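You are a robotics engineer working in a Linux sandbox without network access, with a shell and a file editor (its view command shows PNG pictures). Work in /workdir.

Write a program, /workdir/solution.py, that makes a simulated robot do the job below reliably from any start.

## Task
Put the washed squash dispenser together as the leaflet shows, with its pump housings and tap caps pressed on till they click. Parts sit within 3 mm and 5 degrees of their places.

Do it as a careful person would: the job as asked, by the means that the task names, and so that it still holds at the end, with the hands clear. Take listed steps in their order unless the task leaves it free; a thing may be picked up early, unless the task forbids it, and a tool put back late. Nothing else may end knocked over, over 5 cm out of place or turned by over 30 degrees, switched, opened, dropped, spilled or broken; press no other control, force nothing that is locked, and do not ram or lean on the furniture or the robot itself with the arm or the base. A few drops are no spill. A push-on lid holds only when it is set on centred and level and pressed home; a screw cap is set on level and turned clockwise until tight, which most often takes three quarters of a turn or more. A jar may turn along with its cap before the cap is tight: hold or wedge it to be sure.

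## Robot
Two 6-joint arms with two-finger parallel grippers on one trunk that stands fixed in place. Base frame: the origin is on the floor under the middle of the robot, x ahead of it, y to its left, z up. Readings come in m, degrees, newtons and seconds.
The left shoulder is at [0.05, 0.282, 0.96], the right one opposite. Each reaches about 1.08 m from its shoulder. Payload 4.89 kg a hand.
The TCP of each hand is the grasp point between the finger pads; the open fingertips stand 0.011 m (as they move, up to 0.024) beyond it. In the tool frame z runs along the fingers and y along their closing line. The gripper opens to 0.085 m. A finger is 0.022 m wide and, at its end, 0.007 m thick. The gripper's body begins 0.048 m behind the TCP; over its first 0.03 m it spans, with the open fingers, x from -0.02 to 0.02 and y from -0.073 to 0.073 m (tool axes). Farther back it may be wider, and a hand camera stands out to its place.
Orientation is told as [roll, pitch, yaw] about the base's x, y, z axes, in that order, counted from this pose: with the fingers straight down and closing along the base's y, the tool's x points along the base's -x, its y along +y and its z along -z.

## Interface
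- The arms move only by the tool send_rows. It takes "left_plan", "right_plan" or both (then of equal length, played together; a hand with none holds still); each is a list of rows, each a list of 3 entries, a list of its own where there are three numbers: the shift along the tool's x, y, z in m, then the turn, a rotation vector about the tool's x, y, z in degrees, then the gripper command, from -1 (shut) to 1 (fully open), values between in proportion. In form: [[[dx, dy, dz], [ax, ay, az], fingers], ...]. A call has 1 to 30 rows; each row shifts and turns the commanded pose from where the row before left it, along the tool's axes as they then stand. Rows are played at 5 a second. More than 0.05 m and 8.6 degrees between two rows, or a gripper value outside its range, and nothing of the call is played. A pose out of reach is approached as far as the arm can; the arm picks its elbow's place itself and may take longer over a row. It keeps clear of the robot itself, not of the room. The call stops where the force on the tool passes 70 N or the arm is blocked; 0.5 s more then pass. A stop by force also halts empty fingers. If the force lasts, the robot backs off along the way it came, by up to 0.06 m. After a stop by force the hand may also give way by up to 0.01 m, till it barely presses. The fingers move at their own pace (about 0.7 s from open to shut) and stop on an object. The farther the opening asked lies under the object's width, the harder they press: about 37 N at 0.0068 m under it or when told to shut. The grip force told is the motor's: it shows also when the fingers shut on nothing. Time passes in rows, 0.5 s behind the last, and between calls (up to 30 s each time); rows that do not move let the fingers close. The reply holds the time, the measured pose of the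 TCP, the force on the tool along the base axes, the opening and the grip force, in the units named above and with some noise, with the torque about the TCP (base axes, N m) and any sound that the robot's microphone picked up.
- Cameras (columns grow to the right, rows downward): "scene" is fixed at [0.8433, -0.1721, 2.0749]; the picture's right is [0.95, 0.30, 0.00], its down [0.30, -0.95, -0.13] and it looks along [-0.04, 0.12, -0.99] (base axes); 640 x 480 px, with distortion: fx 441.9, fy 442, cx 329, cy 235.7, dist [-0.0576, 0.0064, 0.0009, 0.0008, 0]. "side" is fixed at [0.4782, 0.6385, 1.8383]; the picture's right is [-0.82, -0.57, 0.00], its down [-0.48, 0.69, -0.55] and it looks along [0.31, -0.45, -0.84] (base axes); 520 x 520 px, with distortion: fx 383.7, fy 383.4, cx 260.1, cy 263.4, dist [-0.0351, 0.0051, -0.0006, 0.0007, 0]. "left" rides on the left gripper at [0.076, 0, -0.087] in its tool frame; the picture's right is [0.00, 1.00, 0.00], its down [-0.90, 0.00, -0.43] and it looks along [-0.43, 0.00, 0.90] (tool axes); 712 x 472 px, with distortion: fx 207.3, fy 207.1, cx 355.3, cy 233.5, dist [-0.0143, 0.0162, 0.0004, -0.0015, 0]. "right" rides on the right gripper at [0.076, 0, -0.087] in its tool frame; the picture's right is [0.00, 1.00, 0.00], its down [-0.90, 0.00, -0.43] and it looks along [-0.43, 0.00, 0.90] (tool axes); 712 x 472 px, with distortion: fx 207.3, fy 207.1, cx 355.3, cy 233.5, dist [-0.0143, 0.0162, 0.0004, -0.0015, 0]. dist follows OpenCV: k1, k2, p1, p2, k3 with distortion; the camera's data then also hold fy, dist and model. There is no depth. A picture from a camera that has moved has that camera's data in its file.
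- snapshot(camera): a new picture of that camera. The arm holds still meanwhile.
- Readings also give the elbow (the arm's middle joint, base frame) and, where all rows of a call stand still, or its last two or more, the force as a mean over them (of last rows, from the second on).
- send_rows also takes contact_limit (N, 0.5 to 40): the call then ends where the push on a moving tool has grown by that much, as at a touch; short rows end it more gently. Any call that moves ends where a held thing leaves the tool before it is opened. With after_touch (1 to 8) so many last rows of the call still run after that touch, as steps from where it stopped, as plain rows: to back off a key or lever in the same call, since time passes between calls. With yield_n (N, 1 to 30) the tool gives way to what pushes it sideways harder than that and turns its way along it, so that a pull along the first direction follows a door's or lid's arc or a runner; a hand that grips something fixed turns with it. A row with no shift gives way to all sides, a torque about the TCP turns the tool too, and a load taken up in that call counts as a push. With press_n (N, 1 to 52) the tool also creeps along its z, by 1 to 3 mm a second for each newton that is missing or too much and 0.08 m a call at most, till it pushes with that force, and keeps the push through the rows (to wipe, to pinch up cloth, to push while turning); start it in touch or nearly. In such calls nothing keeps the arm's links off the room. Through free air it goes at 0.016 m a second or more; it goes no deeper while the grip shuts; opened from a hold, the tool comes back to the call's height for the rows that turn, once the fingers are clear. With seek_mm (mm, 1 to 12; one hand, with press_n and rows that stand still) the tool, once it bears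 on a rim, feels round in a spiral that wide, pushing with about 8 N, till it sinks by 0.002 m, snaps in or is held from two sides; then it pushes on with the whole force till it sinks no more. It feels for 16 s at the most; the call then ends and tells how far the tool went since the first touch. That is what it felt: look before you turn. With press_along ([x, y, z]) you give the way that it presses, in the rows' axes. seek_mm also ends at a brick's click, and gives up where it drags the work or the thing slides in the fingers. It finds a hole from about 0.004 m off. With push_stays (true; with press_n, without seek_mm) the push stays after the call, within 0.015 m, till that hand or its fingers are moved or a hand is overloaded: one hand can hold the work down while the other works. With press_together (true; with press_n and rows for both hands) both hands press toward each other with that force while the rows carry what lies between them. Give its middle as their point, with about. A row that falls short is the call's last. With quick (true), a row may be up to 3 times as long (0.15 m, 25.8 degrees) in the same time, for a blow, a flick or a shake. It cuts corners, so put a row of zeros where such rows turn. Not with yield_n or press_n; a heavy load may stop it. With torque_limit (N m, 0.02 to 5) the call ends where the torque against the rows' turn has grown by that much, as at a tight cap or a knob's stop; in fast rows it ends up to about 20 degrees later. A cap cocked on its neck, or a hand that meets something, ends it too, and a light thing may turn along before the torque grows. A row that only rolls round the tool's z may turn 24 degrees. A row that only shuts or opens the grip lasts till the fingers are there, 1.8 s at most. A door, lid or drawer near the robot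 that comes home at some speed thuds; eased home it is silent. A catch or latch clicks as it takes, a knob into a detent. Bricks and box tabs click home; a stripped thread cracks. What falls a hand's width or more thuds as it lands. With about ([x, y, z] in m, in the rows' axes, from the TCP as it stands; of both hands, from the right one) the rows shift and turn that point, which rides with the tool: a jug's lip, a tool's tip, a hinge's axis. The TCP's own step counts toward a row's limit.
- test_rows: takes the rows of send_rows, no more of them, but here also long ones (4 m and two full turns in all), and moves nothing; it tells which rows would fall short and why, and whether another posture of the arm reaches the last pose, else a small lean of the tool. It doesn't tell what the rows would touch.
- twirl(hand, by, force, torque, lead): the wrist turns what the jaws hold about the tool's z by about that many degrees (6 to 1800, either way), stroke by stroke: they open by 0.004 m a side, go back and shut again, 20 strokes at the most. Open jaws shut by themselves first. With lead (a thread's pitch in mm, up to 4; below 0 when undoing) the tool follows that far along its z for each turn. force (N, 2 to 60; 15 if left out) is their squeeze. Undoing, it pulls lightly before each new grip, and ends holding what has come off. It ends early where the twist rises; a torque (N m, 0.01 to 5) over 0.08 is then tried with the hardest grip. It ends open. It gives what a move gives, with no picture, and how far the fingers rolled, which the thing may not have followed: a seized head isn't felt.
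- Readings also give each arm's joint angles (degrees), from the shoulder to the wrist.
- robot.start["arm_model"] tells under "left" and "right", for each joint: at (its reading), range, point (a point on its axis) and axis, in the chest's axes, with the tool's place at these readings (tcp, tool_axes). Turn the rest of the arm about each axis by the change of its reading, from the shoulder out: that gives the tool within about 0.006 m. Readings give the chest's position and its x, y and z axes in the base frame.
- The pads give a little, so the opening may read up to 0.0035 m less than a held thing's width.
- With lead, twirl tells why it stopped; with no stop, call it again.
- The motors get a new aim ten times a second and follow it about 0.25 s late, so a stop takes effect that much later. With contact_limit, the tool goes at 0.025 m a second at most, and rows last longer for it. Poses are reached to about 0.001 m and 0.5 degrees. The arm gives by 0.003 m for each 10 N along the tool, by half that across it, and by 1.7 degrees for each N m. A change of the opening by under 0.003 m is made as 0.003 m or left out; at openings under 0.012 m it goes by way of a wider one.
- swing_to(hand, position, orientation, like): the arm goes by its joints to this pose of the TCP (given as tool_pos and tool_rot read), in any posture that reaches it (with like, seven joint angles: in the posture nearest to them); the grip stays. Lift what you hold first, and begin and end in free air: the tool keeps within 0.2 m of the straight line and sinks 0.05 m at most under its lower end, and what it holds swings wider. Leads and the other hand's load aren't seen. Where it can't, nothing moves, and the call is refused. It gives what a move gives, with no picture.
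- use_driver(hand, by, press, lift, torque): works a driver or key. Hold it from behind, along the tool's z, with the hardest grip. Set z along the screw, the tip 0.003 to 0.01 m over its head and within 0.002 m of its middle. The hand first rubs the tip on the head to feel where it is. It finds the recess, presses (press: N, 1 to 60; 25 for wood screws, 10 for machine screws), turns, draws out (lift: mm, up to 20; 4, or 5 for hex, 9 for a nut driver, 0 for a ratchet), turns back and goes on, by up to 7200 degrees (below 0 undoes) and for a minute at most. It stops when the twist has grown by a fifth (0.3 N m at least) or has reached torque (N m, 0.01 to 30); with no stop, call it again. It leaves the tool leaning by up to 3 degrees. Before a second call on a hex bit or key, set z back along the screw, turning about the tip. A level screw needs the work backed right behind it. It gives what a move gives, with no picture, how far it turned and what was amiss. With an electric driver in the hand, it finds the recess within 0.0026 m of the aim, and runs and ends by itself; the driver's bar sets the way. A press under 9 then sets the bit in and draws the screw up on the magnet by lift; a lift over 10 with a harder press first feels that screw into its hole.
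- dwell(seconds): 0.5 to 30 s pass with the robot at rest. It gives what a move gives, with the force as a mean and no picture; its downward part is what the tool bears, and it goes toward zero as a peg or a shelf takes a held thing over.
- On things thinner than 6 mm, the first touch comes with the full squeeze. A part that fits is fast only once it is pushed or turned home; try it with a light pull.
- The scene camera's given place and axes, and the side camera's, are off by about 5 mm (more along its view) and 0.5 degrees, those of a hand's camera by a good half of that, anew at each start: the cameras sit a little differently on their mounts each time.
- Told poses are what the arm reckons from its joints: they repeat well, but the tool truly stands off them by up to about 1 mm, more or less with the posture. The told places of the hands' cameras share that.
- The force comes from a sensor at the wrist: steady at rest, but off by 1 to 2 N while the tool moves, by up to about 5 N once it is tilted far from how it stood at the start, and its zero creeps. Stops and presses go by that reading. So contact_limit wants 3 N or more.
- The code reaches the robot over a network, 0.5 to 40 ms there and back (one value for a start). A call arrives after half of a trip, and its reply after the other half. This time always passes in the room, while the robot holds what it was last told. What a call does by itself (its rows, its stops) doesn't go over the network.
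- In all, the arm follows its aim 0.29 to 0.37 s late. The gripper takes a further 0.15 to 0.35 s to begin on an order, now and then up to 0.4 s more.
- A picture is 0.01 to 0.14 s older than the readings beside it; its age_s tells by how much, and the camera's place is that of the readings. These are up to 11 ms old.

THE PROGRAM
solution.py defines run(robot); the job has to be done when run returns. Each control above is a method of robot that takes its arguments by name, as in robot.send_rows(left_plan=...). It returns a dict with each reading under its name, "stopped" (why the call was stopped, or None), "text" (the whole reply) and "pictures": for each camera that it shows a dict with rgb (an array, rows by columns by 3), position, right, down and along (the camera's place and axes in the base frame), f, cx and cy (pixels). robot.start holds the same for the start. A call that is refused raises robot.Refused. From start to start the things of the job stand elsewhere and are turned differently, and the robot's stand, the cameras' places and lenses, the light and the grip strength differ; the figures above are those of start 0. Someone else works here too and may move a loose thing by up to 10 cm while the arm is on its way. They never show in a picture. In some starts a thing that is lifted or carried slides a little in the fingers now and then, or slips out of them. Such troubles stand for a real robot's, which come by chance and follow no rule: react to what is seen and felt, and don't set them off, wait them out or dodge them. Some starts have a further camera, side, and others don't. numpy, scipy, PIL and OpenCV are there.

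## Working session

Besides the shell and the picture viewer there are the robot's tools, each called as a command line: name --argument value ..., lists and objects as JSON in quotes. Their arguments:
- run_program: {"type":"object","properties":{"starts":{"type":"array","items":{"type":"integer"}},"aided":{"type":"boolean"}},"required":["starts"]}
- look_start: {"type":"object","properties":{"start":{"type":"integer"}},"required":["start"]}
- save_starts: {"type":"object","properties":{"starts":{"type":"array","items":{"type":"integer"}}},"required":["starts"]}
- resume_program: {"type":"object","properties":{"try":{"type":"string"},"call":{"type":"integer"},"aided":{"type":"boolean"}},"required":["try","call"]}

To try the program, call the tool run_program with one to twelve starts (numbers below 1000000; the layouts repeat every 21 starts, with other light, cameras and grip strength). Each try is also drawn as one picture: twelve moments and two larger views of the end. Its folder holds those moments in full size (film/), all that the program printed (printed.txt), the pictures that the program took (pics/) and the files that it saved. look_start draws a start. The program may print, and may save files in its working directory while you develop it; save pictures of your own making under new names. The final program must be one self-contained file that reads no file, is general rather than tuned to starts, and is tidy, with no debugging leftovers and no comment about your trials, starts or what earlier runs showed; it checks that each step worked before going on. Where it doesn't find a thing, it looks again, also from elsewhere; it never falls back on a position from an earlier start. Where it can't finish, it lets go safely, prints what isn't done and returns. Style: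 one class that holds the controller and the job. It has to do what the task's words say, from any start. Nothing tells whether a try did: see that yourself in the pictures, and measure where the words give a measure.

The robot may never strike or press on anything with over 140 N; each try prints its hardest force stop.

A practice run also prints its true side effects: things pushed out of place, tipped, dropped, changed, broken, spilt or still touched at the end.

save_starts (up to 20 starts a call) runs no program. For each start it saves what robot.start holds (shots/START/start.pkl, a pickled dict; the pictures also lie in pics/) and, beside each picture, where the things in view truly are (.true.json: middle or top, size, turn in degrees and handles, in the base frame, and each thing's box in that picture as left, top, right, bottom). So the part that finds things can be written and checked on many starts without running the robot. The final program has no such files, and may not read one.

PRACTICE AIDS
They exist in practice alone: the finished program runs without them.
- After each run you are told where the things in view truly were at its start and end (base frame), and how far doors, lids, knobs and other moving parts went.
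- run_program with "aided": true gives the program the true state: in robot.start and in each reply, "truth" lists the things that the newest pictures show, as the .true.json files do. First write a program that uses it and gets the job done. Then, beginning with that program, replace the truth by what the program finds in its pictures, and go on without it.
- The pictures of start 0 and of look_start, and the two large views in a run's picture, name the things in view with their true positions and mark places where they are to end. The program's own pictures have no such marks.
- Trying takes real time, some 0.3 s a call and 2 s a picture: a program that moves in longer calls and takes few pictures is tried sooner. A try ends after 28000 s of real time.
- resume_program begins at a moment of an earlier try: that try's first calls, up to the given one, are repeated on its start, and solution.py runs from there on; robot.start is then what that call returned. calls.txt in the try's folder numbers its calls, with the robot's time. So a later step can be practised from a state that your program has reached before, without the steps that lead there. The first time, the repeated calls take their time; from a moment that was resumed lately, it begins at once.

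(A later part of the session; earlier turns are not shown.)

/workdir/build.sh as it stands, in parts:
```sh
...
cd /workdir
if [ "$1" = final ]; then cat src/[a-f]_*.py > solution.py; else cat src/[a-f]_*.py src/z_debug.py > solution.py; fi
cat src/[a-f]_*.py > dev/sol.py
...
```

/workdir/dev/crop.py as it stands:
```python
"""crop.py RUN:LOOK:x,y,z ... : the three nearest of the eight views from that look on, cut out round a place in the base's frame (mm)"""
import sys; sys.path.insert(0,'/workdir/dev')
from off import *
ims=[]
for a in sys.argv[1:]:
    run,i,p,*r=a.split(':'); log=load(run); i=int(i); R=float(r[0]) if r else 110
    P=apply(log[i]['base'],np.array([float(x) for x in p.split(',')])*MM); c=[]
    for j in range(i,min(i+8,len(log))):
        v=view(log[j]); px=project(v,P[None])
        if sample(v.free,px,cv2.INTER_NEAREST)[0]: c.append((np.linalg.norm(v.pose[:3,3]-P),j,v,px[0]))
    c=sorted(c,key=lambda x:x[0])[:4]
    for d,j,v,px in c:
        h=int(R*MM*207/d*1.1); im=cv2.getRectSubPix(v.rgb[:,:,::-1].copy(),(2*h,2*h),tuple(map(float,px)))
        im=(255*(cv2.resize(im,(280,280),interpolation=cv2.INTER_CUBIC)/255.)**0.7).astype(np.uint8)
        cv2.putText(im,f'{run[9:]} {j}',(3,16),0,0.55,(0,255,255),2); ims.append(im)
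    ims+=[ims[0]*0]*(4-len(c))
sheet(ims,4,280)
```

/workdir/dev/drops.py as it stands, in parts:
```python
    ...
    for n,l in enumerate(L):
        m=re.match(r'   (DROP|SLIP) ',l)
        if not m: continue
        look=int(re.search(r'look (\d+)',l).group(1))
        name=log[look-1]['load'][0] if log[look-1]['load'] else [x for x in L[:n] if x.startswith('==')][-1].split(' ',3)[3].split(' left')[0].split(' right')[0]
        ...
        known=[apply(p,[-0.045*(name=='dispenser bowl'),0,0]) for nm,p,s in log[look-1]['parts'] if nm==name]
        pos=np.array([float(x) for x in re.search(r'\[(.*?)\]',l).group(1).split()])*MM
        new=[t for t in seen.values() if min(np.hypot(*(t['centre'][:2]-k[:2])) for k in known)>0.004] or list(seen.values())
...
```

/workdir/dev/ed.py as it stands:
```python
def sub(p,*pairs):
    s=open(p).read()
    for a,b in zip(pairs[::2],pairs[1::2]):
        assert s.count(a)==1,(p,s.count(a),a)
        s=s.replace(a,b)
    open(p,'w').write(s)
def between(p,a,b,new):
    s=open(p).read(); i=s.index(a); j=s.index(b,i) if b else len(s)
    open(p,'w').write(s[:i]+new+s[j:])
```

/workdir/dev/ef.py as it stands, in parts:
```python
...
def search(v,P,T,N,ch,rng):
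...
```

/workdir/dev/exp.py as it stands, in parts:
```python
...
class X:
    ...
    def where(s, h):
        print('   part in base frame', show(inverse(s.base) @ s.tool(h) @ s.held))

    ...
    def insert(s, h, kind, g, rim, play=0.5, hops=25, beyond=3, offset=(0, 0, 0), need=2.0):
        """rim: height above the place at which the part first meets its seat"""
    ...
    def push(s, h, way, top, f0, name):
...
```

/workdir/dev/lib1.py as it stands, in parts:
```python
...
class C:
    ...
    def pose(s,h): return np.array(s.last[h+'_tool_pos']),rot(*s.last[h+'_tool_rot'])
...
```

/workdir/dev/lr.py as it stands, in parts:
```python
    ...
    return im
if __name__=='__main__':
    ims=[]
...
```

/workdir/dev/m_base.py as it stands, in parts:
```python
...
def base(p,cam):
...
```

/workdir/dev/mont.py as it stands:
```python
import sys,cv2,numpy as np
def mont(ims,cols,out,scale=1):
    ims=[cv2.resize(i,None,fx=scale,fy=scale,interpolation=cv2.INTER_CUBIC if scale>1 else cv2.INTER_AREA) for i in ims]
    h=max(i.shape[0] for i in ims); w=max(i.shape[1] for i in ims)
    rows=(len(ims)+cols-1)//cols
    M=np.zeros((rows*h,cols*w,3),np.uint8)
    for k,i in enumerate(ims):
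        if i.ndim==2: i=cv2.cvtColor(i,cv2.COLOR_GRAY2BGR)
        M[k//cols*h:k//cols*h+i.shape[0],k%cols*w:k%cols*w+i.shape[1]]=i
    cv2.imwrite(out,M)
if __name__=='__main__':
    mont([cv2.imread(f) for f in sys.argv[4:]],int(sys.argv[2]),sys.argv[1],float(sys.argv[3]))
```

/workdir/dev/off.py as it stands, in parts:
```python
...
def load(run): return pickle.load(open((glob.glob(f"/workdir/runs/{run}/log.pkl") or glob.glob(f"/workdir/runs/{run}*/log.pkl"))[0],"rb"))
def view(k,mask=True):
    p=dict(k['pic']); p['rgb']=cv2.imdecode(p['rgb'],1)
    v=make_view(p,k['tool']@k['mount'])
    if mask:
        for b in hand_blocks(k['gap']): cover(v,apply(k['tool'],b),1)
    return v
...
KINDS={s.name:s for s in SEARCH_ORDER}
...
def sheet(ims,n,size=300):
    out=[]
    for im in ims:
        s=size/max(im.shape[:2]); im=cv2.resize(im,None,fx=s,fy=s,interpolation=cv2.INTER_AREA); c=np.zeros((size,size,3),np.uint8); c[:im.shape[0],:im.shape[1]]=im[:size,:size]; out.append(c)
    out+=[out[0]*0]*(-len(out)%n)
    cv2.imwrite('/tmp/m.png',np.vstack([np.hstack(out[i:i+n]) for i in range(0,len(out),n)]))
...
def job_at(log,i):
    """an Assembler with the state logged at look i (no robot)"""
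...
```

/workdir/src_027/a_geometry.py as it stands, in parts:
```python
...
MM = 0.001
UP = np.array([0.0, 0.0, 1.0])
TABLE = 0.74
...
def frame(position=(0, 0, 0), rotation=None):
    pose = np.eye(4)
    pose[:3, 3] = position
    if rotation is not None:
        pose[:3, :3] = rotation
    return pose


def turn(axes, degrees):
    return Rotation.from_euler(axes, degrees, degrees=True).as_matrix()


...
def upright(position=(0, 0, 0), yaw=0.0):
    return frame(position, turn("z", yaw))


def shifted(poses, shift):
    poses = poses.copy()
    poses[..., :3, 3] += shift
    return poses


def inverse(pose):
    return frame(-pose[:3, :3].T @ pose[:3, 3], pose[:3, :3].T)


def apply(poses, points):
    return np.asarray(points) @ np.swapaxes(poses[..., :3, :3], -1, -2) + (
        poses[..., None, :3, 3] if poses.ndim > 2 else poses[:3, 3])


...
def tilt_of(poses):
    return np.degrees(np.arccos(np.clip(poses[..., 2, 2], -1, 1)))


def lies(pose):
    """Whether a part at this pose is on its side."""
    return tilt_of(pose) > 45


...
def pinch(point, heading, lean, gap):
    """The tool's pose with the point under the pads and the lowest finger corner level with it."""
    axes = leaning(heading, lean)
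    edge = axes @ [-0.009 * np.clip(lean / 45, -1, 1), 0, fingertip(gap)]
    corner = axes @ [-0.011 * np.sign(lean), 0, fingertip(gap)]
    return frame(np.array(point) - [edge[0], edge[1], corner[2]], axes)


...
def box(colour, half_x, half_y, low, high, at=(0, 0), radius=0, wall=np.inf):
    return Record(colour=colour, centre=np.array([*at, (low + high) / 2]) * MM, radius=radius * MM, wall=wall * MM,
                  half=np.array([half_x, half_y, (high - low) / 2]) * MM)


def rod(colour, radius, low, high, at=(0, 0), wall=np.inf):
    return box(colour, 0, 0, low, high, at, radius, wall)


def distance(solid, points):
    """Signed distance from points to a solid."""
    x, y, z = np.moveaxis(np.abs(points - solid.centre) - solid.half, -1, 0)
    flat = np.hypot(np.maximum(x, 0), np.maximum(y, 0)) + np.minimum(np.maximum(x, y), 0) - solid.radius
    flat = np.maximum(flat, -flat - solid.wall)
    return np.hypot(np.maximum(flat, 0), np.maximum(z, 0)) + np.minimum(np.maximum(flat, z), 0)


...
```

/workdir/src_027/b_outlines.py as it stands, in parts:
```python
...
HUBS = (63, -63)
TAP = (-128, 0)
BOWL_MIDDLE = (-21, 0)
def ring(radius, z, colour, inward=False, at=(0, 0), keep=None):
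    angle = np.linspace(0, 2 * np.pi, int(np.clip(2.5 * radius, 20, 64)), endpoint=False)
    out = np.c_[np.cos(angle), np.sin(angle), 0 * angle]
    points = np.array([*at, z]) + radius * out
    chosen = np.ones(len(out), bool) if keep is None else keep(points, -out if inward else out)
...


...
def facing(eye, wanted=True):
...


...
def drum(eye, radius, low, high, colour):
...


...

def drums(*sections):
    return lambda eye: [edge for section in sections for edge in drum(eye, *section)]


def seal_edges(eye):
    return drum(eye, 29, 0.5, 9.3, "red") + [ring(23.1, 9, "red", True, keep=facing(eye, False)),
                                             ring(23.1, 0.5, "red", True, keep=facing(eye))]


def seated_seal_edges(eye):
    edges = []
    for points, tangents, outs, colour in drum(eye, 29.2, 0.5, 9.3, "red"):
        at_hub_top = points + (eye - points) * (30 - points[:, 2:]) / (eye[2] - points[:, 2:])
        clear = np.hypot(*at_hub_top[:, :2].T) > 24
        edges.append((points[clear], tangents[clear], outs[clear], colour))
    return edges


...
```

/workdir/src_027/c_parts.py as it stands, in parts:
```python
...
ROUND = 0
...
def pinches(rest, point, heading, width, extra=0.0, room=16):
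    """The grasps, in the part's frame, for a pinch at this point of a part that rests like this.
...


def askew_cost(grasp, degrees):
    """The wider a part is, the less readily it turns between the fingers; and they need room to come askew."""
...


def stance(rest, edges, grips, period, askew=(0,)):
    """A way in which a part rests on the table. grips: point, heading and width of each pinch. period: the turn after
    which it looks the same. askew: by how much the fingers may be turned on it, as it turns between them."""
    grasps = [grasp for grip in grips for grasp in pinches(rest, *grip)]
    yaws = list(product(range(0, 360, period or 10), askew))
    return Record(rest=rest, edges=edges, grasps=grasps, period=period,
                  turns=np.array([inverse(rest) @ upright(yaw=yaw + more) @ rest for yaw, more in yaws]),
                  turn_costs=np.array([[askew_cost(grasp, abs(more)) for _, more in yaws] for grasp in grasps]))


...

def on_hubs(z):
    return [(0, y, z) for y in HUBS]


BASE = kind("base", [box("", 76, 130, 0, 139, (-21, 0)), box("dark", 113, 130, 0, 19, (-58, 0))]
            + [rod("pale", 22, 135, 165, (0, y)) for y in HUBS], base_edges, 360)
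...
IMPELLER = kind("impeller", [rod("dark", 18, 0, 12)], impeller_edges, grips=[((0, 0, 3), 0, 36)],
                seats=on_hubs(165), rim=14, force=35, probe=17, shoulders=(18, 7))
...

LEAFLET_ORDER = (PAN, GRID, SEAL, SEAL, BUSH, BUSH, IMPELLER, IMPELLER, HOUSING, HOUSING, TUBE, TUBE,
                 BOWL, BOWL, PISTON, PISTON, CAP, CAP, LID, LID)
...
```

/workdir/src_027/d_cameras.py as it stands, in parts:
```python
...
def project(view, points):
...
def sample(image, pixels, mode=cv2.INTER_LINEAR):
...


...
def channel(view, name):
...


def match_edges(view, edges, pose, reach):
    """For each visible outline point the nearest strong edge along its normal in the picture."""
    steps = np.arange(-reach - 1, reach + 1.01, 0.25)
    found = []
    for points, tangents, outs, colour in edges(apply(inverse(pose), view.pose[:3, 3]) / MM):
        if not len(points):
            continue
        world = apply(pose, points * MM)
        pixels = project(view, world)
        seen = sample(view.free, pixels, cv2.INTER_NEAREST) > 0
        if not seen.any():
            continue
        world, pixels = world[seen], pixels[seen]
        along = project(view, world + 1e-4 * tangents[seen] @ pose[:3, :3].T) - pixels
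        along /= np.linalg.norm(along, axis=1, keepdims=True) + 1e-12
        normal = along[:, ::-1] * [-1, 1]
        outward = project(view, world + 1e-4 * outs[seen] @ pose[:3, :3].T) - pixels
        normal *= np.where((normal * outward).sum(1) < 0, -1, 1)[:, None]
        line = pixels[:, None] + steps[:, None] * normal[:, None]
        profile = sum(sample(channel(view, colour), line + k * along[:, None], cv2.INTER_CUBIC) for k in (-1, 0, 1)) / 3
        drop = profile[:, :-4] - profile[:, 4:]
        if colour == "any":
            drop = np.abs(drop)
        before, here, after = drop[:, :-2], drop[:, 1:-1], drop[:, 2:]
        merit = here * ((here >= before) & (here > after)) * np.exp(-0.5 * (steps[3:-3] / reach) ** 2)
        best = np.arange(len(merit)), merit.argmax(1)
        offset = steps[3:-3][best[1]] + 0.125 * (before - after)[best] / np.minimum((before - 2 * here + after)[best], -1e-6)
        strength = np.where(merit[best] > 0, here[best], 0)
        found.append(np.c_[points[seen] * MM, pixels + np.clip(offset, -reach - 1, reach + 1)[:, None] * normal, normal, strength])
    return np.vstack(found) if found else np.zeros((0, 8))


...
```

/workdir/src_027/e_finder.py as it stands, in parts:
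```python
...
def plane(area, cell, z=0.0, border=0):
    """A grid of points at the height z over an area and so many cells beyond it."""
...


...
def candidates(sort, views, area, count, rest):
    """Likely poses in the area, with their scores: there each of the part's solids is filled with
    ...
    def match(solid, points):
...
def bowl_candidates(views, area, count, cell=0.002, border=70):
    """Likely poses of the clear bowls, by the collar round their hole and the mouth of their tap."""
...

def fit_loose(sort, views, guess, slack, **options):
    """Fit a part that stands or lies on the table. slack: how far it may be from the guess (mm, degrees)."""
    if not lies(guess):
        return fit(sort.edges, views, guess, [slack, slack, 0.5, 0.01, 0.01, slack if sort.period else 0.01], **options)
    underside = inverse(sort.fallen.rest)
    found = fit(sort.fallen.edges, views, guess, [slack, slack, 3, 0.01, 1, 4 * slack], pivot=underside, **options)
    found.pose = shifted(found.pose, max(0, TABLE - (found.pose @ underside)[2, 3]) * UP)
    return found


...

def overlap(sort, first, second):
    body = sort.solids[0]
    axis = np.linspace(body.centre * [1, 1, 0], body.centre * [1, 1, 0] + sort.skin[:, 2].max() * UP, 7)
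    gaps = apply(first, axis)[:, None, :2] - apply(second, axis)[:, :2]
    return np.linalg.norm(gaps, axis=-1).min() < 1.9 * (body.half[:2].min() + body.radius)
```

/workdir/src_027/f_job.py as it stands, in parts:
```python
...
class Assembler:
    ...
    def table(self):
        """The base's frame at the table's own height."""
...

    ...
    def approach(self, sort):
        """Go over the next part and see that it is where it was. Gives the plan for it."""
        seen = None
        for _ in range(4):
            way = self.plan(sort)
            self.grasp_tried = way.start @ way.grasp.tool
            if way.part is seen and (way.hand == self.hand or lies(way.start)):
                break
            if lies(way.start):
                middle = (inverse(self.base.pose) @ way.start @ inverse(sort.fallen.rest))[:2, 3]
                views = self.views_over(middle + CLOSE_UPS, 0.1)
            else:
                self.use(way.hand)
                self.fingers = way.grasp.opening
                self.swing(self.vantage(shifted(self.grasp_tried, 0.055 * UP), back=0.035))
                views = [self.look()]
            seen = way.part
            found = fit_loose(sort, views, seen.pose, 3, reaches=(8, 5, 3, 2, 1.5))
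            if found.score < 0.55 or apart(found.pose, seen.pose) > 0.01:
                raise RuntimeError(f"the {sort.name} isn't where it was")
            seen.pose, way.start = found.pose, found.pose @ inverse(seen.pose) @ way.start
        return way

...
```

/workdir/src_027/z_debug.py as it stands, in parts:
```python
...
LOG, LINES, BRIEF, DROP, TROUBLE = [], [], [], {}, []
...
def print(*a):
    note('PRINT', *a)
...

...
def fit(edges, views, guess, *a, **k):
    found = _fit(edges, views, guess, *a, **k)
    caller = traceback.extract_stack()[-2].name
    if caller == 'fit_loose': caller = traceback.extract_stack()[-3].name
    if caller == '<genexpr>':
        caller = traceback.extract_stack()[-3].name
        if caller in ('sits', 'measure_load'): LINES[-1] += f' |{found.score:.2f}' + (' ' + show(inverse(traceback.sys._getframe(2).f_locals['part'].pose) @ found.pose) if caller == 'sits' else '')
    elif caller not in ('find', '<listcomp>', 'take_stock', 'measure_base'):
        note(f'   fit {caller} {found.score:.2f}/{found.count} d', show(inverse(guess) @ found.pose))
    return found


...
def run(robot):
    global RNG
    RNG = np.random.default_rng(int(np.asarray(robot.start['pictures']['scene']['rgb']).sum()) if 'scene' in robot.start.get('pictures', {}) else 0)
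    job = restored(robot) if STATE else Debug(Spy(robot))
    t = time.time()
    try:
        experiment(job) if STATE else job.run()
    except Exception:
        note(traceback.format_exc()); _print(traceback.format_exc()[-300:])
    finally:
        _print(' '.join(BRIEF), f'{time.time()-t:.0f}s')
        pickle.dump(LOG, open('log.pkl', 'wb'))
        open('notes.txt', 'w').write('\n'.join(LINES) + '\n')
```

View /tmp/m.png

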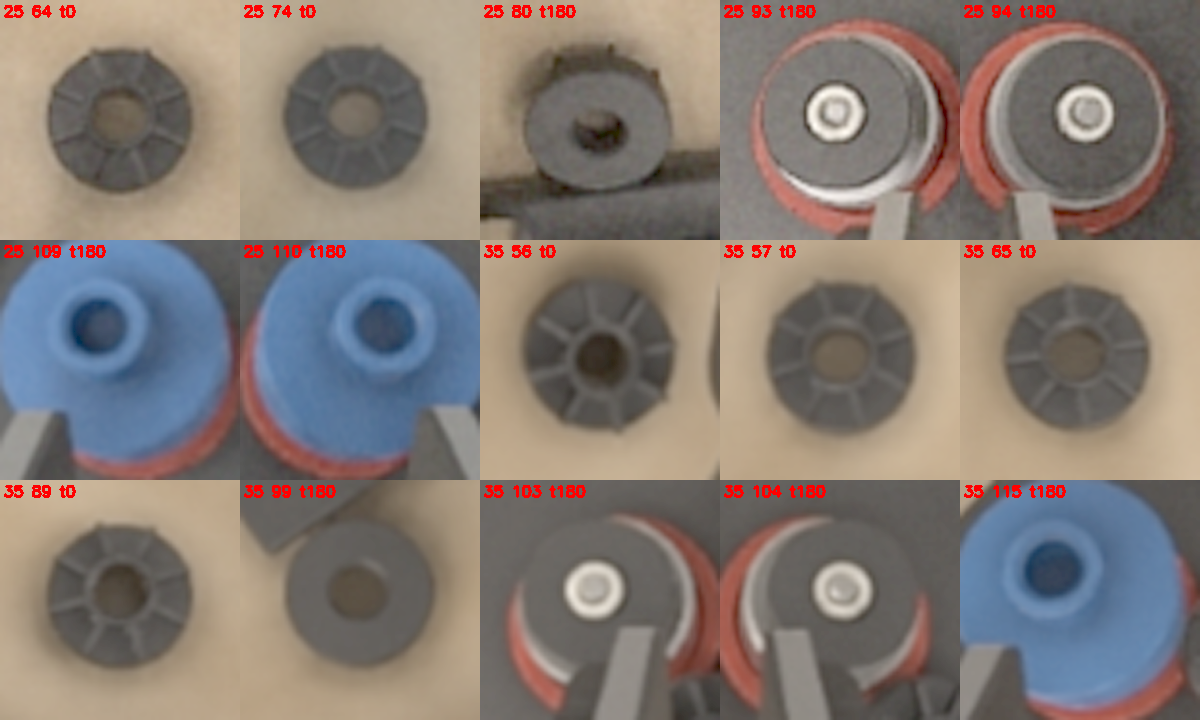

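```bash
cd /workdir
python3 - <<'E'
import sys; sys.path.insert(0,'/workdir/dev')
from off import *
ims=[]
log=load('027_start28')
def rect(v,B,z):
    x,y=np.meshgrid(np.arange(80,-120,-0.5),np.arange(150,-150,-0.5),indexing='ij')
    px=project(v,apply(B,np.stack([x,y,0*x+z],-1).reshape(-1,3)*MM)).reshape(*x.shape,2)
    im=(255*(sample(v.rgb[:,:,::-1].copy(),px,cv2.INTER_CUBIC)/255.)**0.45).astype(np.uint8)
    for a in range(-100,81,20): cv2.putText(im,str(a),(0,(80-a)*2+4),0,0.35,(0,255,255)); cv2.line(im,(28,(80-a)*2),(36,(80-a)*2),(0,255,255))
    for a in range(-140,141,20): cv2.putText(im,str(a),((150-a)*2-10,395),0,0.35,(0,255,255)); cv2.line(im,((150-a)*2,375),((150-a)*2,385),(0,255,255))
    return im
sel=[i for i,k in enumerate(log) if 'sits' in k['tag'] and sum(s for n,p,s in k['parts']) in (4,5,6)][:6]
for i in sel[:4]: ims.append(rect(view(log[i]),log[i]['base'],139))
cv2.imwrite('/tmp/m.png',np.vstack([np.hstack(ims[:2]),np.hstack(ims[2:4])]))
E
```

```text
(no output)
```

View /tmp/m.png

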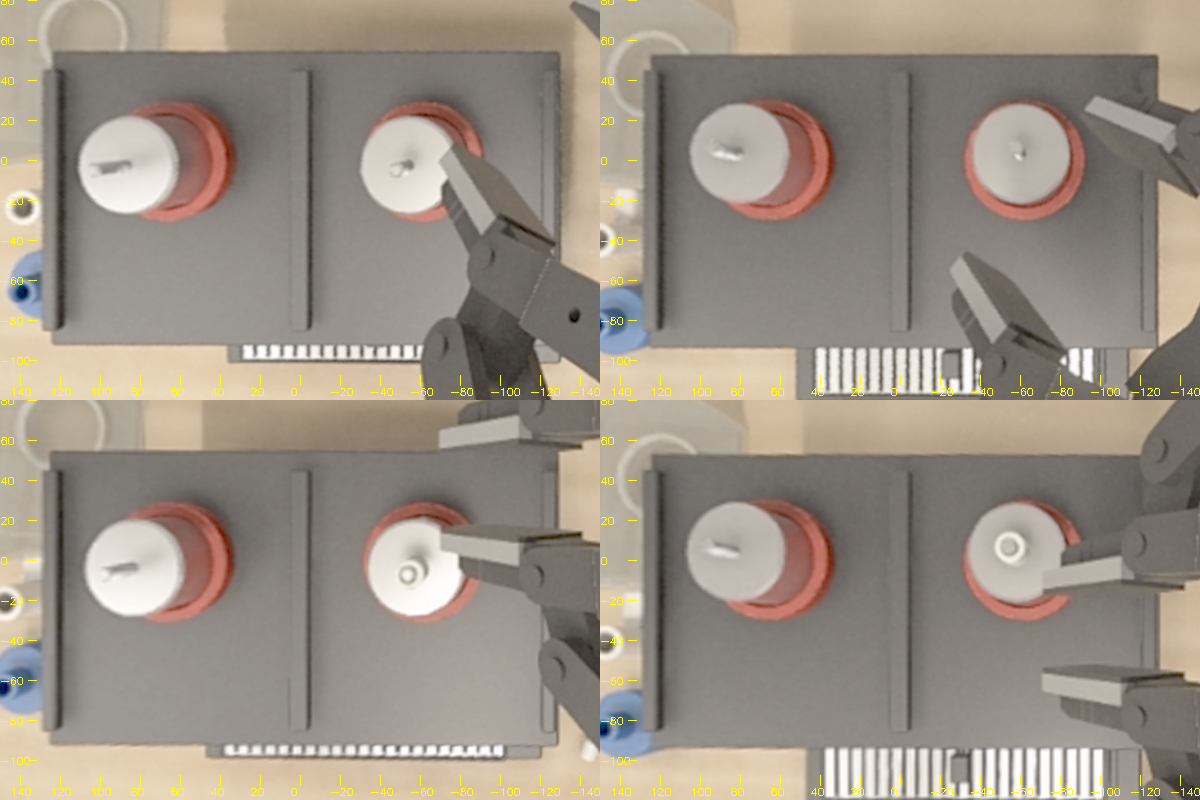

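```bash
cd /workdir && python3 - <<'E'
import sys; sys.path.insert(0,'dev')
from ed import *
sub('src/a_geometry.py',
'''def inverse(pose):
    return frame(-pose[:3, :3].T @ pose[:3, 3], pose[:3, :3].T)
''','''def inverse(pose):
    return np.linalg.inv(pose)
''')
sub('src/b_outlines.py',
'''def drums(*sections):
    return lambda eye: [edge for section in sections for edge in drum(eye, *section)]


def seal_edges(eye):
    return drum(eye, 29, 0.5, 9.3, "red") + [ring(23.1, 9, "red", True, keep=facing(eye, False)),
                                             ring(23.1, 0.5, "red", True, keep=facing(eye))]


def seated_seal_edges(eye):
    edges = []
    for points, tangents, outs, colour in drum(eye, 29.2, 0.5, 9.3, "red"):
        at_hub_top = points + (eye - points) * (30 - points[:, 2:]) / (eye[2] - points[:, 2:])
        clear = np.hypot(*at_hub_top[:, :2].T) > 24
        edges.append((points[clear], tangents[clear], outs[clear], colour))
    return edges
''','''def clear_of(eye, edges, radius, low, high, colour):
    """The edges without what a drum hides of them, and without what is lost against it in its own colour."""
    kept = []
    for points, tangents, outs, shade in edges:
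        rays = points - eye
        first, last = np.clip(np.sort((np.array([low, high]) - eye[2]) / rays[:, 2:]), 0, 2 if shade == colour else 0.99).T
        nearest = np.clip(-rays[:, :2] @ eye[:2] / (rays[:, :2] ** 2).sum(1), first, last)
        clear = (first == last) | (np.hypot(*(eye[:2] + nearest[:, None] * rays[:, :2]).T) > radius)
        kept.append((points[clear], tangents[clear], outs[clear], shade))
    return kept


def drums(*sections, mouths=()):
    """The outline from any side of one drum, or two on one axis, with the mouths (radius, z) of their bores."""
    def edges(eye):
        found = [drum(eye, *section) for section in sections]
        if len(sections) > 1:
            found = [clear_of(eye, own, *other) for own, other in zip(found, sections[::-1])]
        return sum(found, []) + [ring(radius, z, sections[0][3], True) for radius, z in mouths
                                 if (eye[2] - z if z else -eye[2]) > 0.6 * np.hypot(*eye[:2])]
    return edges


def seal_edges(eye):
    near, far = (9, 0.5) if eye[2] > 5 else (0.5, 9)
    return drum(eye, 29, 0.5, 9.3, "red") + [ring(23.1, near, "red", True, keep=facing(eye, False)),
                                             ring(23.1, far, "red", True, keep=facing(eye))]


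def seated_seal_edges(eye):
    return clear_of(eye, drum(eye, 29.2, 0.5, 9.3, "red"), 24, 10, 30, "light")
''')
sub('src/d_cameras.py',
'''def match_edges(view, edges, pose, reach):
    """For each visible outline point the nearest strong edge along its normal in the picture."""
    steps = np.arange(-reach - 1, reach + 1.01, 0.25)
    found = []
    for points, tangents, outs, colour in edges(apply(inverse(pose), view.pose[:3, 3]) / MM):
        if not len(points):
            continue
        world = apply(pose, points * MM)
        pixels = project(view, world)
        seen = sample(view.free, pixels, cv2.INTER_NEAREST) > 0
        if not seen.any():
            continue
        world, pixels = world[seen], pixels[seen]
        along = project(view, world + 1e-4 * tangents[seen] @ pose[:3, :3].T) - pixels
        along /= np.linalg.norm(along, axis=1, keepdims=True) + 1e-12
        normal = along[:, ::-1] * [-1, 1]
        outward = project(view, world + 1e-4 * outs[seen] @ pose[:3, :3].T) - pixels
        normal *= np.where((normal * outward).sum(1) < 0, -1, 1)[:, None]
        line = pixels[:, None] + steps[:, None] * normal[:, None]
''','''def outline_in(view, edges, pose):
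    """Each edge of a part at this pose: its points, their pixels, the outward normals there and its channel."""
    for points, tangents, outs, colour in edges(apply(inverse(pose), view.pose[:3, 3]) / MM):
        if len(points):
            pixels, ahead, outside = (project(view, apply(pose, (points + 0.1 * step) * MM)) for step in (0, tangents, outs))
            normal = (ahead - pixels)[:, ::-1] * [-1, 1]
            normal *= np.where((normal * (outside - pixels)).sum(1) < 0, -1, 1)[:, None]
            yield points * MM, pixels, normal / (np.linalg.norm(normal, axis=1, keepdims=True) + 1e-12), colour


def match_edges(view, edges, pose, reach):
    """For each visible outline point the nearest strong edge along its normal in the picture."""
    steps = np.arange(-reach - 1, reach + 1.01, 0.25)
    found = []
    for points, pixels, normal, colour in outline_in(view, edges, pose):
        seen = sample(view.free, pixels, cv2.INTER_NEAREST) > 0
        if not seen.any():
            continue
        points, pixels, normal = points[seen], pixels[seen], normal[seen]
        along = normal[:, ::-1] * [-1, 1]
        line = pixels[:, None] + steps[:, None] * normal[:, None]
''',
"np.c_[points[seen] * MM, pixels +","np.c_[points, pixels +")
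E
grep -n "fallen\|lies(" src/[d-f]*.py | cut -c1-170
```

```text
src/e_finder.py:55:    period = 360 if lies(rest) else sort.period
src/e_finder.py:116:    if not lies(guess):
src/e_finder.py:118:    underside = inverse(sort.fallen.rest)
src/e_finder.py:119:    found = fit(sort.fallen.edges, views, guess, [slack, slack, 3, 0.01, 1, 4 * slack], pivot=underside, **options)
src/e_finder.py:124:def find(sort, views, area, count=1, fallen_too=False):
src/e_finder.py:127:    if sort.fallen and fallen_too:
src/e_finder.py:128:        searches.append(candidates(sort, views, area, count + 2, sort.fallen.rest))
src/f_job.py:326:        upset: the sort of which one may have fallen over. At last that is supposed of every sort."""
src/f_job.py:397:        shape = part.kind.fallen if lies(part.pose) else part.kind.standing
src/f_job.py:427:        if lies(part.pose):
src/f_job.py:435:            spots, free = self.free_spots(part, part.kind.fallen.rest)
src/f_job.py:449:                for part, start in loose if not lies(part.pose) for seat, end in zip(seats, ends)]
src/f_job.py:465:            if way.part is seen and (way.hand == self.hand or lies(way.start)):
src/f_job.py:467:            if lies(way.start):
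src/f_job.py:468:                middle = (inverse(self.base.pose) @ way.start @ inverse(sort.fallen.rest))[:2, 3]
```

```bash
cd /workdir && python3 - <<'E'
import sys; sys.path.insert(0,'dev')
from ed import *
p='src/c_parts.py'
between(p,"def stance(rest, edges","def on_hubs",'''def stance(rest, grips, period, askew=(0,)):
    """A way in which a part rests. grips: point, heading and width of each pinch. period: the turn after which
    it looks the same. askew: by how much the fingers may be turned on it, as it turns between them."""
    grasps = [grasp for grip in grips for grasp in pinches(rest, *grip)]
    yaws = list(product(range(0, 360, period or 10), askew))
    return Record(rest=rest, grasps=grasps, turns=np.array([inverse(rest) @ upright(yaw=yaw + more) @ rest for yaw, more in yaws]),
                  turn_costs=np.array([[askew_cost(grasp, abs(more)) for _, more in yaws] for grasp in grasps]))


def resting(sort, axes):
    """The pose of a part that is turned like this, with its middle over the origin and its lowest point level with it."""
    return frame(-axes @ sort.middle - ((sort.skin - sort.middle) @ axes[2]).min() * UP, axes)


def tipped(sort, tilt):
    """The stance of a round part that is tipped so far: it is pinched across its axis or, on its side, also end to end."""
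    rest, length = resting(sort, turn("y", tilt)), 2 * sort.middle[2] / MM
    holds = [((0, point[1], z), 0, width, abs(4 * z / length - 2)) for (point, _, width), z in product(sort.grips, sort.holds)]
    if abs(tilt - 90) < 10:
        holds.append(((0, 0, length / 2), 90, length, 2))
    grips = []
    for point, heading, *more in holds:
        x, y, z = apply(rest, np.array(point) * MM) / MM
        grips += [((x, y, max(1.8, z - 6)), heading + back, *more) for back in (0, 180)]
    if tilt == 180:
        return stance(rest, grips[::2], ROUND)
    return stance(rest, grips, 180 if sort.reversible and tilt == 90 else 360, (0, -18, 18) if 35 < tilt < 145 else (0, -18, 18, -36, 36))


def stance_at(sort, pose):
    """The stance of a part at this pose, and the pose made to agree with it."""
    if sort.period:
        return sort.standing, pose
    middle, axis = apply(pose, sort.middle), pose[:3, 2] * (-1 if sort.reversible and pose[2, 2] < 0 else 1)
    tilt = np.degrees(np.arccos(np.clip(axis[2], -1, 1)))
    tilt = 0 if tilt < 15 else 180 if tilt > 165 else 90 if abs(tilt - 90) < 4 else tilt
    axes = turn("yz", [tilt, np.degrees(np.arctan2(axis[1], axis[0]))])
    return tipped(sort, tilt) if tilt else sort.standing, frame(middle - axes @ sort.middle, axes)


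def kind(name, solids, edges=None, period=ROUND, grips=(), parent="base", seats=(), rim=0, askew=(0,), **more):
    """A sort of part and how it is fitted; lengths are given in mm.

    period, grips, askew: its stance when it stands. foot: its height over the table then.
    outline: its edges from any side. tilts: how far it may be tipped after a fall. holds: the heights on it
    at which it is then pinched. reversible: its ends are alike. halfway: the tilt and height at which it is
    let go where one grasp can't stand it up.
    seats: its places in the parent's frame. rim: how far over the seat it first meets it when off centre.
    play: its room to the sides there. above: how high over the seat it arrives. aside: how far it is held
    aside to see the seat. guide: the parent's edges that show the seat. force: the hardest push that it gets.
    slant: the sideways share of that push. probe: the push that tells a tight fit from the rim.
    clicks: it is home when it snaps. shoulders: the gap and height at which two fingertips can push it down.
    sink: how far they push it beyond the place where it is let go. plain: its outline shows wherever it is held."""
    more = {"play": 0.5, "above": 35, "aside": 30, "guide": None, "force": 6, "slant": 0.0, "probe": 3, "clicks": False,
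            "shoulders": None, "sink": 0, "foot": 0, "held_edges": edges, "seated_edges": edges, "outline": edges,
            "tilts": (0,), "holds": (), "reversible": False, "halfway": (90, 3), "heavy": False, "plain": False, **more}
    more.update({key: more[key] * MM for key in ("play", "above", "aside", "sink", "foot")})
    points, standing = np.vstack([skin(solid) for solid in solids]), stance(frame(), grips, period, askew)
    return Record(name=name, solids=solids, edges=edges, period=period, parent=parent, standing=standing, grasps=standing.grasps,
                  seats=[frame(np.array(seat) * MM) for seat in seats], rim=rim * MM, turns=standing.turns[::len(askew)],
                  skin=points, size=np.hypot(*points[:, :2].T).max(), grips=grips,
                  middle=np.r_[solids[0].centre[:2], points[:, 2].max() / 2], **more)


''')
between(p,'BASE = kind("base"','LEAFLET_ORDER =','''BASE = kind("base", [box("", 76, 130, 0, 135, (-21, 0)), box("dark", 113, 130, 0, 19, (-58, 0))]
            + [box("", 65, 4.5, 135, 142, (-20, y)) for y in (125, 0, -125)]
            + [rod("pale", 22, 135, 165, (0, y)) for y in HUBS], base_edges, 360)
RACK = kind("rack", [box("blue", 20, 50, 0, 3)] + [rod("", 10, 0, 20, (0, y)) for y in (25, -25)], period=180)
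PAN = kind("drip pan", [box("dark", 28, 105, 0, 22)], pan_edges, 180,
           [((0, y, 11), 0, 3) for y in (103.5, -103.5)], seats=[(-132, 0, 12)], rim=7, play=0.9, force=5, tilts=(0, 20))
GRID = kind("drip grid", [box("pale", 23.5, 100.5, 0, 17), box("", 11, 7, 17, 31)], grid_edges, 180,
            [((0, 0, 20), 0, 14)], seats=[(-132, 0, 16)], rim=18, play=0.9, above=45, plain=True, tilts=(0, 20))
SEAL = kind("bowl seal", [rod("red", 29, 0, 10, wall=6)], seal_edges,
            grips=[((0, y, 5), 0, 6) for y in (25.5, -25.5)], seats=on_hubs(160), rim=5,
            seated_edges=seated_seal_edges, force=7, probe=7, shoulders=(47, 10), sink=25,
            tilts=(0, 20, 40, 60, 80), holds=(5,), reversible=True)
BUSH = kind("pump bush", [rod("pale", 6, 0, 14)], bush_edges, grips=[((0, 0, 4), 0, 12)],
            seats=on_hubs(165), rim=15, held_edges=shaded_bush_edges, seated_edges=seated_bush_edges, force=30, probe=12,
            outline=drums((6, 0, 14, "white"), mouths=[(3.2, 0), (3.2, 14)]), tilts=(0, 45, 90), holds=(10, 12), reversible=True)
IMPELLER = kind("impeller", [rod("dark", 18, 0, 12)], impeller_edges, grips=[((0, 0, 3), 0, 36)],
                seats=on_hubs(165), rim=14, force=35, probe=17, shoulders=(18, 7),
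                tilts=(0, 25, 50, 75, 105, 130, 155, 180), holds=(4,), halfway=(72, 12))
HOUSING = kind("pump housing", [rod("blue", 25.7, 0, 28), rod("", 10.3, 28, 41)], housing_edges,
               grips=[((0, 0, 8), 0, 51.5)], seats=on_hubs(160), rim=5, above=40, force=55, probe=20,
               clicks=True, shoulders=(25, 28), tilts=(0, 25, 55, 90, 115, 140, 180), holds=(16,),
               outline=drums((25.3, 0.3, 27.3, "blue"), (10.2, 27.3, 41, "blue"), mouths=[(6.3, 40)]))
TUBE = kind("spray tube", [rod("pale", 6, 0, 64)], tube_edges, grips=[((0, 0, 25), 0, 12)], parent="pump housing",
            seats=[(0, 0, 26.5)], rim=14, play=0.4, guide=housing_edges, foot=5, force=30, probe=12,
            outline=drums((6, 0, 64, "white"), mouths=[(3.8, 0), (3.8, 64)]), tilts=(0, 30, 60, 78, 90), holds=(36, 47, 58), reversible=True)
BOWL = kind("dispenser bowl", [box("", 70, 57, 0, 135, BOWL_MIDDLE), rod("", 12.4, 0, 44, TAP), box("", 14, 7, 0, 18, (-104, 0))],
            bowl_edges, 360,
            [((-21, y, 115), heading, 3) for y in (55.5, -55.5) for heading in (0, 180)]
            + [((x, 0, 115), heading, 3) for x in (47.5, -89.5) for heading in (90, -90)],
            seats=on_hubs(135), rim=10, play=0.8, above=128, heavy=True, plain=True, tilts=(0, 90))
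PISTON = kind("tap piston", [rod("red", 7, 0, 22), rod("pale", 6, 22, 45)], piston_edges, grips=[((0, 0, 36), 0, 12)],
              parent="dispenser bowl", seats=[(*TAP, 12)], rim=32, above=50, guide=tap_edges,
              outline=drums((6.8, 0, 22, "red"), (6, 22, 45, "white")), tilts=(0, 55, 75, 90, 110, 130, 180), holds=(35.5,))
CAP = kind("tap cap", [rod("dark", 17, 0, 24.5), rod("red", 10, 24.5, 31)], cap_edges, grips=[((0, 0, 5), 0, 34)],
           parent="dispenser bowl", seats=[(*TAP, 38)], rim=6, guide=filled_tap_edges, force=50, slant=0.8, clicks=True,
           outline=drums((16.8, 0, 24, "dark"), (9.7, 24, 30, "red")), tilts=(0, 25, 55, 90, 130, 180), holds=(16,))
LID = kind("bowl lid", [box("dark", 72, 59, 0, 10), box("", 30, 7, 10, 29)], lid_edges, 180,
           [((0, 0, 15), 90, 60), ((0, 0, 15), 0, 14), *(((x, 0, 15), 0, 14, 1.5, 60) for x in (-15, 0, 15))],
           parent="dispenser bowl", seats=[(*BOWL_MIDDLE, 127.3)], askew=(0, -20, 20, -38, 38),
           rim=7.7, play=0.7, aside=90, guide=rim_edges, force=10, plain=True, tilts=(0, 15))

''')
p='src/e_finder.py'
between(p,"def fit_loose(","def overlap(",'''def fit_standing(sort, views, guess, slack, **options):
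    """Fit a part that stands level. slack: how far it may be from the guess (mm, degrees)."""
    return fit(sort.edges, views, guess, [slack, slack, 0.5, 0.01, 0.01, slack if sort.period else 0.01], **options)


def fit_stray(sort, views, guess):
    """Fit a part that may rest in any way."""
    tilt = np.degrees(4 * MM / np.linalg.norm(sort.skin - sort.middle, axis=1).max()) + 4
    found = fit(sort.outline, views, guess, [4, 4, 4, tilt, tilt, 4 if sort.period else 0.01], (8, 5, 3, 2, 1.5), frame(sort.middle))
    found.pose = shifted(found.pose, max(0, TABLE - apply(found.pose, sort.skin)[:, 2].min()) * UP)
    return found


def find(sort, views, area, count=1, fallen_too=False):
    """The best poses of a sort of part on the table, by its colours and its outline together."""
    searches = [bowl_candidates(views, area, count + 2) if sort is BOWL else candidates(sort, views, area, count + 2, frame(sort.foot * UP))]
    if fallen_too and 90 in sort.tilts and not sort.period:
        searches.append(candidates(sort, views, area, count + 2, resting(sort, turn("y", 90))))
    found = [each for search in searches for each in sorted(search, key=lambda each: -each.score)[:count + 8]]
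    for each in found if sort.edges else ():
        outline = fit_stray(sort, views, each.pose) if lies(each.pose) else fit_standing(sort, views, each.pose, 4)
        each.pose, each.score = outline.pose, each.score * outline.score
    return best_of(sort, found)[:count]


def best_of(sort, found):
    """The finds, the best first, without those that overlap a better one."""
    chosen = []
    for each in sorted(found, key=lambda each: -each.score):
        if not any(overlap(sort, each.pose, other.pose) for other in chosen):
            chosen.append(each)
    return chosen


''')
open(p,'a').write('''

# ---------------------------------------------------------------- finding a part that has fallen


def heights(things, points):
    """How high over the table the things reach at each of these points."""
    tops = np.zeros(points.shape[:-1])
    for thing in things:
        local = apply(inverse(thing.pose), points)
        for solid in thing.kind.solids if not lies(thing.pose) else ():
            local[..., 2] = solid.centre[2]
            tops = np.maximum(tops, (distance(solid, local) < 0) * (thing.pose[2, 3] + solid.centre[2] + solid.half[2] - TABLE))
    return tops


def in_sight(view, base, points):
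    """Whether the view shows these points, past the gripper and the base."""
    rays = np.linspace(points, view.pose[:3, 3], 16)
    clear = distance(BASE.solids[0], apply(inverse(base.pose), rays)).min(0) > -0.004
    return clear & (sample(view.free, project(view, points), cv2.INTER_NEAREST) > 0)


def slopes(view, colour, blur):
    """For each pixel the way in which a channel falls, at about full length wherever there is an edge."""
    if (colour, blur) not in view.channels:
        fall = -np.stack(np.gradient(cv2.GaussianBlur(channel(view, colour), (0, 0), blur))[::-1], -1)
        view.channels[colour, blur] = fall * view.free[..., None] / np.hypot(np.linalg.norm(fall, axis=-1, keepdims=True), 2.5 / blur)
    return view.channels[colour, blur]


def edge_votes(sort, view, pose, shifts, blur):
    """How well the view shows the outline of a part at the pose when that is shifted by each of these."""
    votes = [(sample(slopes(view, colour, blur), project(view, apply(pose, points[::2]) + shifts[:, None])) * normal[::2]).sum(-1)
             for points, _, normal, colour in outline_in(view, sort.outline, pose)]
    return np.hstack(votes).mean(1)


def attitudes(sort, step):
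    """The ways in which a part may be turned after a fall, so many degrees apart about the vertical."""
    for tilt in sort.tilts:
        for side in range(0, 360, 90) if sort.period and tilt else (0,):
            period = sort.period or (1 if tilt in (0, 180) else 180 if tilt == 90 and sort.reversible else 360)
            for yaw in np.arange(0, period, step):
                yield turn("zyz", [side, tilt, yaw])


def find_stray(sort, views, things, area):
    """The best poses in the area of a part that rests in any way on the table or on the things, the base first among them."""
    size = np.linalg.norm(sort.skin - sort.middle, axis=1).max()
    cell = np.clip(size / 7, 0.002, 0.01)
    border = int(size / cell) + 2
    ground, places = heights(things, plane(area, cell, border=border)), plane(area, cell)
    middles = (places + (ground[border:-border, border:-border, None] + sort.middle[2]) * UP).reshape(-1, 3)
    sights = [(view, in_sight(view, things[0], middles), np.linalg.norm(view.pose[:3, 3] - middles.mean(0))) for view in views]
    sights = sorted(sights, key=lambda sight: -sight[1].mean() / sight[2])[:6]
    found = []
    for axes in attitudes(sort, np.degrees(2.2 * cell / size)):
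        rest = resting(sort, axes)
        points = apply(rest, sort.skin)
        cells = np.round(points[:, :2] / cell).astype(int) + border
        lift = np.max([ground[i:i + len(places), j:j + len(places[0])] - z for (i, j), z in zip(cells, points[:, 2])], 0)
        shifts = (places + lift[..., None] * UP).reshape(-1, 3) - middles.mean(0)
        pose = frame(middles.mean(0), area.pose[:3, :3]) @ rest
        votes = sum(seen * edge_votes(sort, view, pose, shifts, round(0.6 * cell * view.focal[0] / far + 0.3, 1)) for view, seen, far in sights)
        votes = votes / (sum(seen for _, seen, _ in sights) + 1)
        for _ in range(2):
            best = votes.argmax()
            found.append(Record(score=votes[best], pose=shifted(pose, shifts[best])))
            votes[np.linalg.norm(shifts - shifts[best], axis=1) < size] = -1
    found = sorted(found, key=lambda each: -each.score)[:30]
    for each in found:
        outline = fit_stray(sort, [view for view in views if in_sight(view, things[0], apply(each.pose, [sort.middle]))], each.pose)
        each.pose, each.votes, each.score = outline.pose, each.score, outline.score
    return best_of(sort, found)
''')
sub('src/f_job.py','found = fit_loose(sort','found = fit_standing(sort')
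sub('src/z_debug.py',"'fit_loose'","'fit_standing'")
E
./build.sh; cat > dev/st.py <<'E'
"""wide stray search on logged drops"""
import sys,re; sys.path.insert(0,'/workdir/dev')
from off import *
def events(pat):
    for d in sorted(glob.glob(f'/workdir/runs/{pat}*/notes.txt')):
        run=d.split('/')[-2]; L=open(d).read().split('\n'); log=load(run)
        for n,l in enumerate(L):
            if not re.match(r'   (DROP|SLIP) ',l): continue
            look=int(re.search(r'look (\d+)',l).group(1))
            name=log[look-1]['load'][0] if log[look-1]['load'] else [x for x in L[:n] if x.startswith('==')][-1].split(' ',3)[3].split(' left')[0].split(' right')[0]
            yield run,log,look,KINDS[name],np.array([float(x) for x in re.search(r'\[(.*?)\]',l).group(1).split()])*MM
def setup(log,look,sort):
    j=job_at(log,look-1); lost=j.load.part if j.load else None
    if j.load: 
        loose=[p for p in j.parts if p.kind is sort and not p.seat]
        tr=[t for k in log[look:look+8] for t in k['truth'] or [] if t['name']==sort.name]
        lost=max(loose,key=lambda p:min([np.hypot(*(t['centre'][:2]-p.pose[:2,3])) for t in tr] or [0]))
    j.load=None; j.parts=[p for p in j.parts if p is not lost]
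    things=[j.base]+[p for p in j.parts if sort is LID or 'bowl' not in p.kind.parent and p.kind is not BOWL]
    return j,things
def truths(log,look,sort):
    return {tuple(np.round(np.array(t['centre'])/0.004)):t for k in log[look:look+8] for t in k['truth'] or [] if t['name']==sort.name}.values()
def say(j,sort,f,ts):
    m=apply(f.pose,sort.middle); t=min(ts,key=lambda t:np.linalg.norm(t['centre']-m)) if ts else None
    return f"{f.score:.2f}/{getattr(f,'votes',0):.2f} {np.round(apply(inverse(j.table()),m)/MM).astype(int)} t{tilt_of(f.pose):.0f}"+(f" (err {np.linalg.norm(t['centre']-m)/MM:.0f} t{t['tilt']})" if t else '')
if __name__=='__main__':
    want=[tuple(map(int,a.split(':'))) for a in sys.argv[1:]]
    for run,log,look,sort,pos in events('027'):
        if want and (int(run[9:]),look) not in want: continue
        j,things=setup(log,look,sort); t=time.time()
        views=[view(k) for k in log[look:look+8]]
        found=find_stray(sort,views,things,Record(pose=j.table()@frame([*pos[:2],0]),half=(0.12,0.12)))
        print(run[9:],look,sort.name.split()[-1],f'{time.time()-t:.0f}s',re.sub(' +',' ',' | '.join(say(j,sort,f,list(truths(log,look,sort))) for f in found[:3])),flush=True)
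E
python3 dev/st.py 31:108 39:32 36:48 23:73 35:67 36:170 25:66 35:91 36:204 39:135 25:97 31:195 40:160 40:206 23:231 31:381 23:273 31:16 40:16
```

```text
23 73 bush 4s 0.91/0.60 [ -94 -119 141] t2 (err 2 t0) | 0.55/0.39 [-118 -88 39] t83 (err 110 t0) | 0.51/0.36 [-116 -53 39] t78 (err 125 t0)
23 231 cap 10s 0.96/0.78 [-175 268 16] t179
23 273 lid 2s 0.95/0.42 [-23 -95 284] t0 (err 1 t0)
25 66 impeller 13s 0.74/0.49 [-117 -150 11] t7 (err 5 t180) | 0.71/0.45 [-238 -288 17] t32 (err 86 t0) | 0.45/0.44 [-210 -201 23] t164 (err 106 t180)
25 97 housing 7s 0.91/0.68 [-131 -171 23] t137 (err 371 t0)
31 16 grid 2s 0.84/0.41 [-182 365 27] t33 (err 9 t13) | 0.26/0.38 [-75 311 28] t31 (err 119 t13) | 0.15/0.34 [-254 478 31] t25 (err 137 t13)
31 108 seal 9s 0.85/0.53 [ -17 -111 143] t9 (err 2 t9)
31 195 tube 3s 0.52/0.36 [-121 -40 53] t88 (err 104 t0) | 0.48/0.31 [-143 75 66] t29 (err 16 t0) | 0.43/0.42 [-150 -49 38] t93 (err 115 t0)
31 381 cap 10s 0.98/0.72 [-242 -293 16] t180
35 67 impeller 14s 0.75/0.54 [-176 -204 17] t32 (err 225 t21)
35 91 impeller 14s 0.85/0.55 [-104 -350 10] t1 (err 4 t180) | 0.38/0.59 [-191 -331 30] t17 (err 90 t180) | 0.35/0.53 [-266 -447 17] t43 (err 188 t180)
36 48 seal 10s 0.85/0.73 [-147 143 14] t19 (err 1 t18)
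36 170 impeller 13s 0.84/0.51 [ -86 -145 18] t60 (err 2 t61)
36 204 housing 7s 0.82/0.51 [ -48 -113 159] t10
39 32 seal 8s 0.78/0.53 [-52 104 143] t8 (err 1 t7)
39 135 housing 8s 0.68/0.73 [-127 73 53] t2
40 16 grid 3s 0.81/0.60 [-155 361 30] t23 (err 9 t3) | 0.36/0.35 [-61 289 35] t22 (err 118 t3) | 0.34/0.31 [-250 429 27] t22 (err 119 t3)
40 160 tube 3s 0.88/0.57 [-46 -73 140] t90 (err 2 t90) | 0.52/0.34 [-141 -20 64] t23 (err 132 t90) | 0.48/0.34 [-140 -58 62] t23 (err 122 t90)
40 206 bowl 11s 0.14/0.10 [-16 242 69] t1 (err 41 t90) | 0.12/0.10 [130 21 71] t3 (err 304 t90) | 0.09/0.11 [ 82 194 68] t92 (err 140 t90)
```

```bash
cd /workdir && python3 - <<'E'
import sys; sys.path.insert(0,'/workdir/dev')
from off import *
ims=[]
def crop(run,i,t,extra=''):
    k=load(run)[i] if isinstance(run,str) else run[i]
    v=view(k); P=np.array(t['centre']); d=np.linalg.norm(v.pose[:3,3]-P); px=project(v,P[None])
    h=int(0.03*207/((P-v.pose[:3,3])@v.pose[:3,2])); im=cv2.getRectSubPix(v.rgb[:,:,::-1].copy(),(2*h,2*h),tuple(map(float,px[0])))
    im=(255*(cv2.resize(im,(300,300),interpolation=cv2.INTER_CUBIC)/255.)**0.5).astype(np.uint8)
    el=np.degrees(np.arcsin((v.pose[2,3]-P[2])/d))
    cv2.putText(im,f"{extra} {i} t{t['tilt']} el{el:.0f} d{d/MM:.0f}",(3,16),0,0.5,(0,0,255),2); return im
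c=[]
for run in ('027_start25','027_start35','027_start36'):
    log=load(run)
    for i,k in enumerate(log):
        for t in k['truth'] or []:
            if t['name']=='impeller':
                P=np.array(t['centre']); cam=(k['tool']@k['mount']); d=np.linalg.norm(cam[:3,3]-P)
                if d<0.36:
                    el=np.degrees(np.arcsin((cam[2,3]-P[2])/d)); cls='inv' if t['tilt']>170 and P[2]<0.8 else 'deck' if t['tilt']==21 else 'lean' if 50<t['tilt']<70 else 'up' if t['tilt']<3 and P[2]<0.8 else None
                    if cls and (cls in('deck','lean') or el<55):
                        v=view(k)
                        if sample(v.free,project(v,P[None]),cv2.INTER_NEAREST)[0]: c.append((cls,d,crop(log,i,t,run[9:])))
for cls in ('up','inv','lean','deck'):
    row=[x[2] for x in sorted([x for x in c if x[0]==cls],key=lambda x:x[1])[:4]]
    ims+=row+[c[0][2]*0]*(4-len(row))
sheet(ims,4,300)
E
```

```text
(no output)
```

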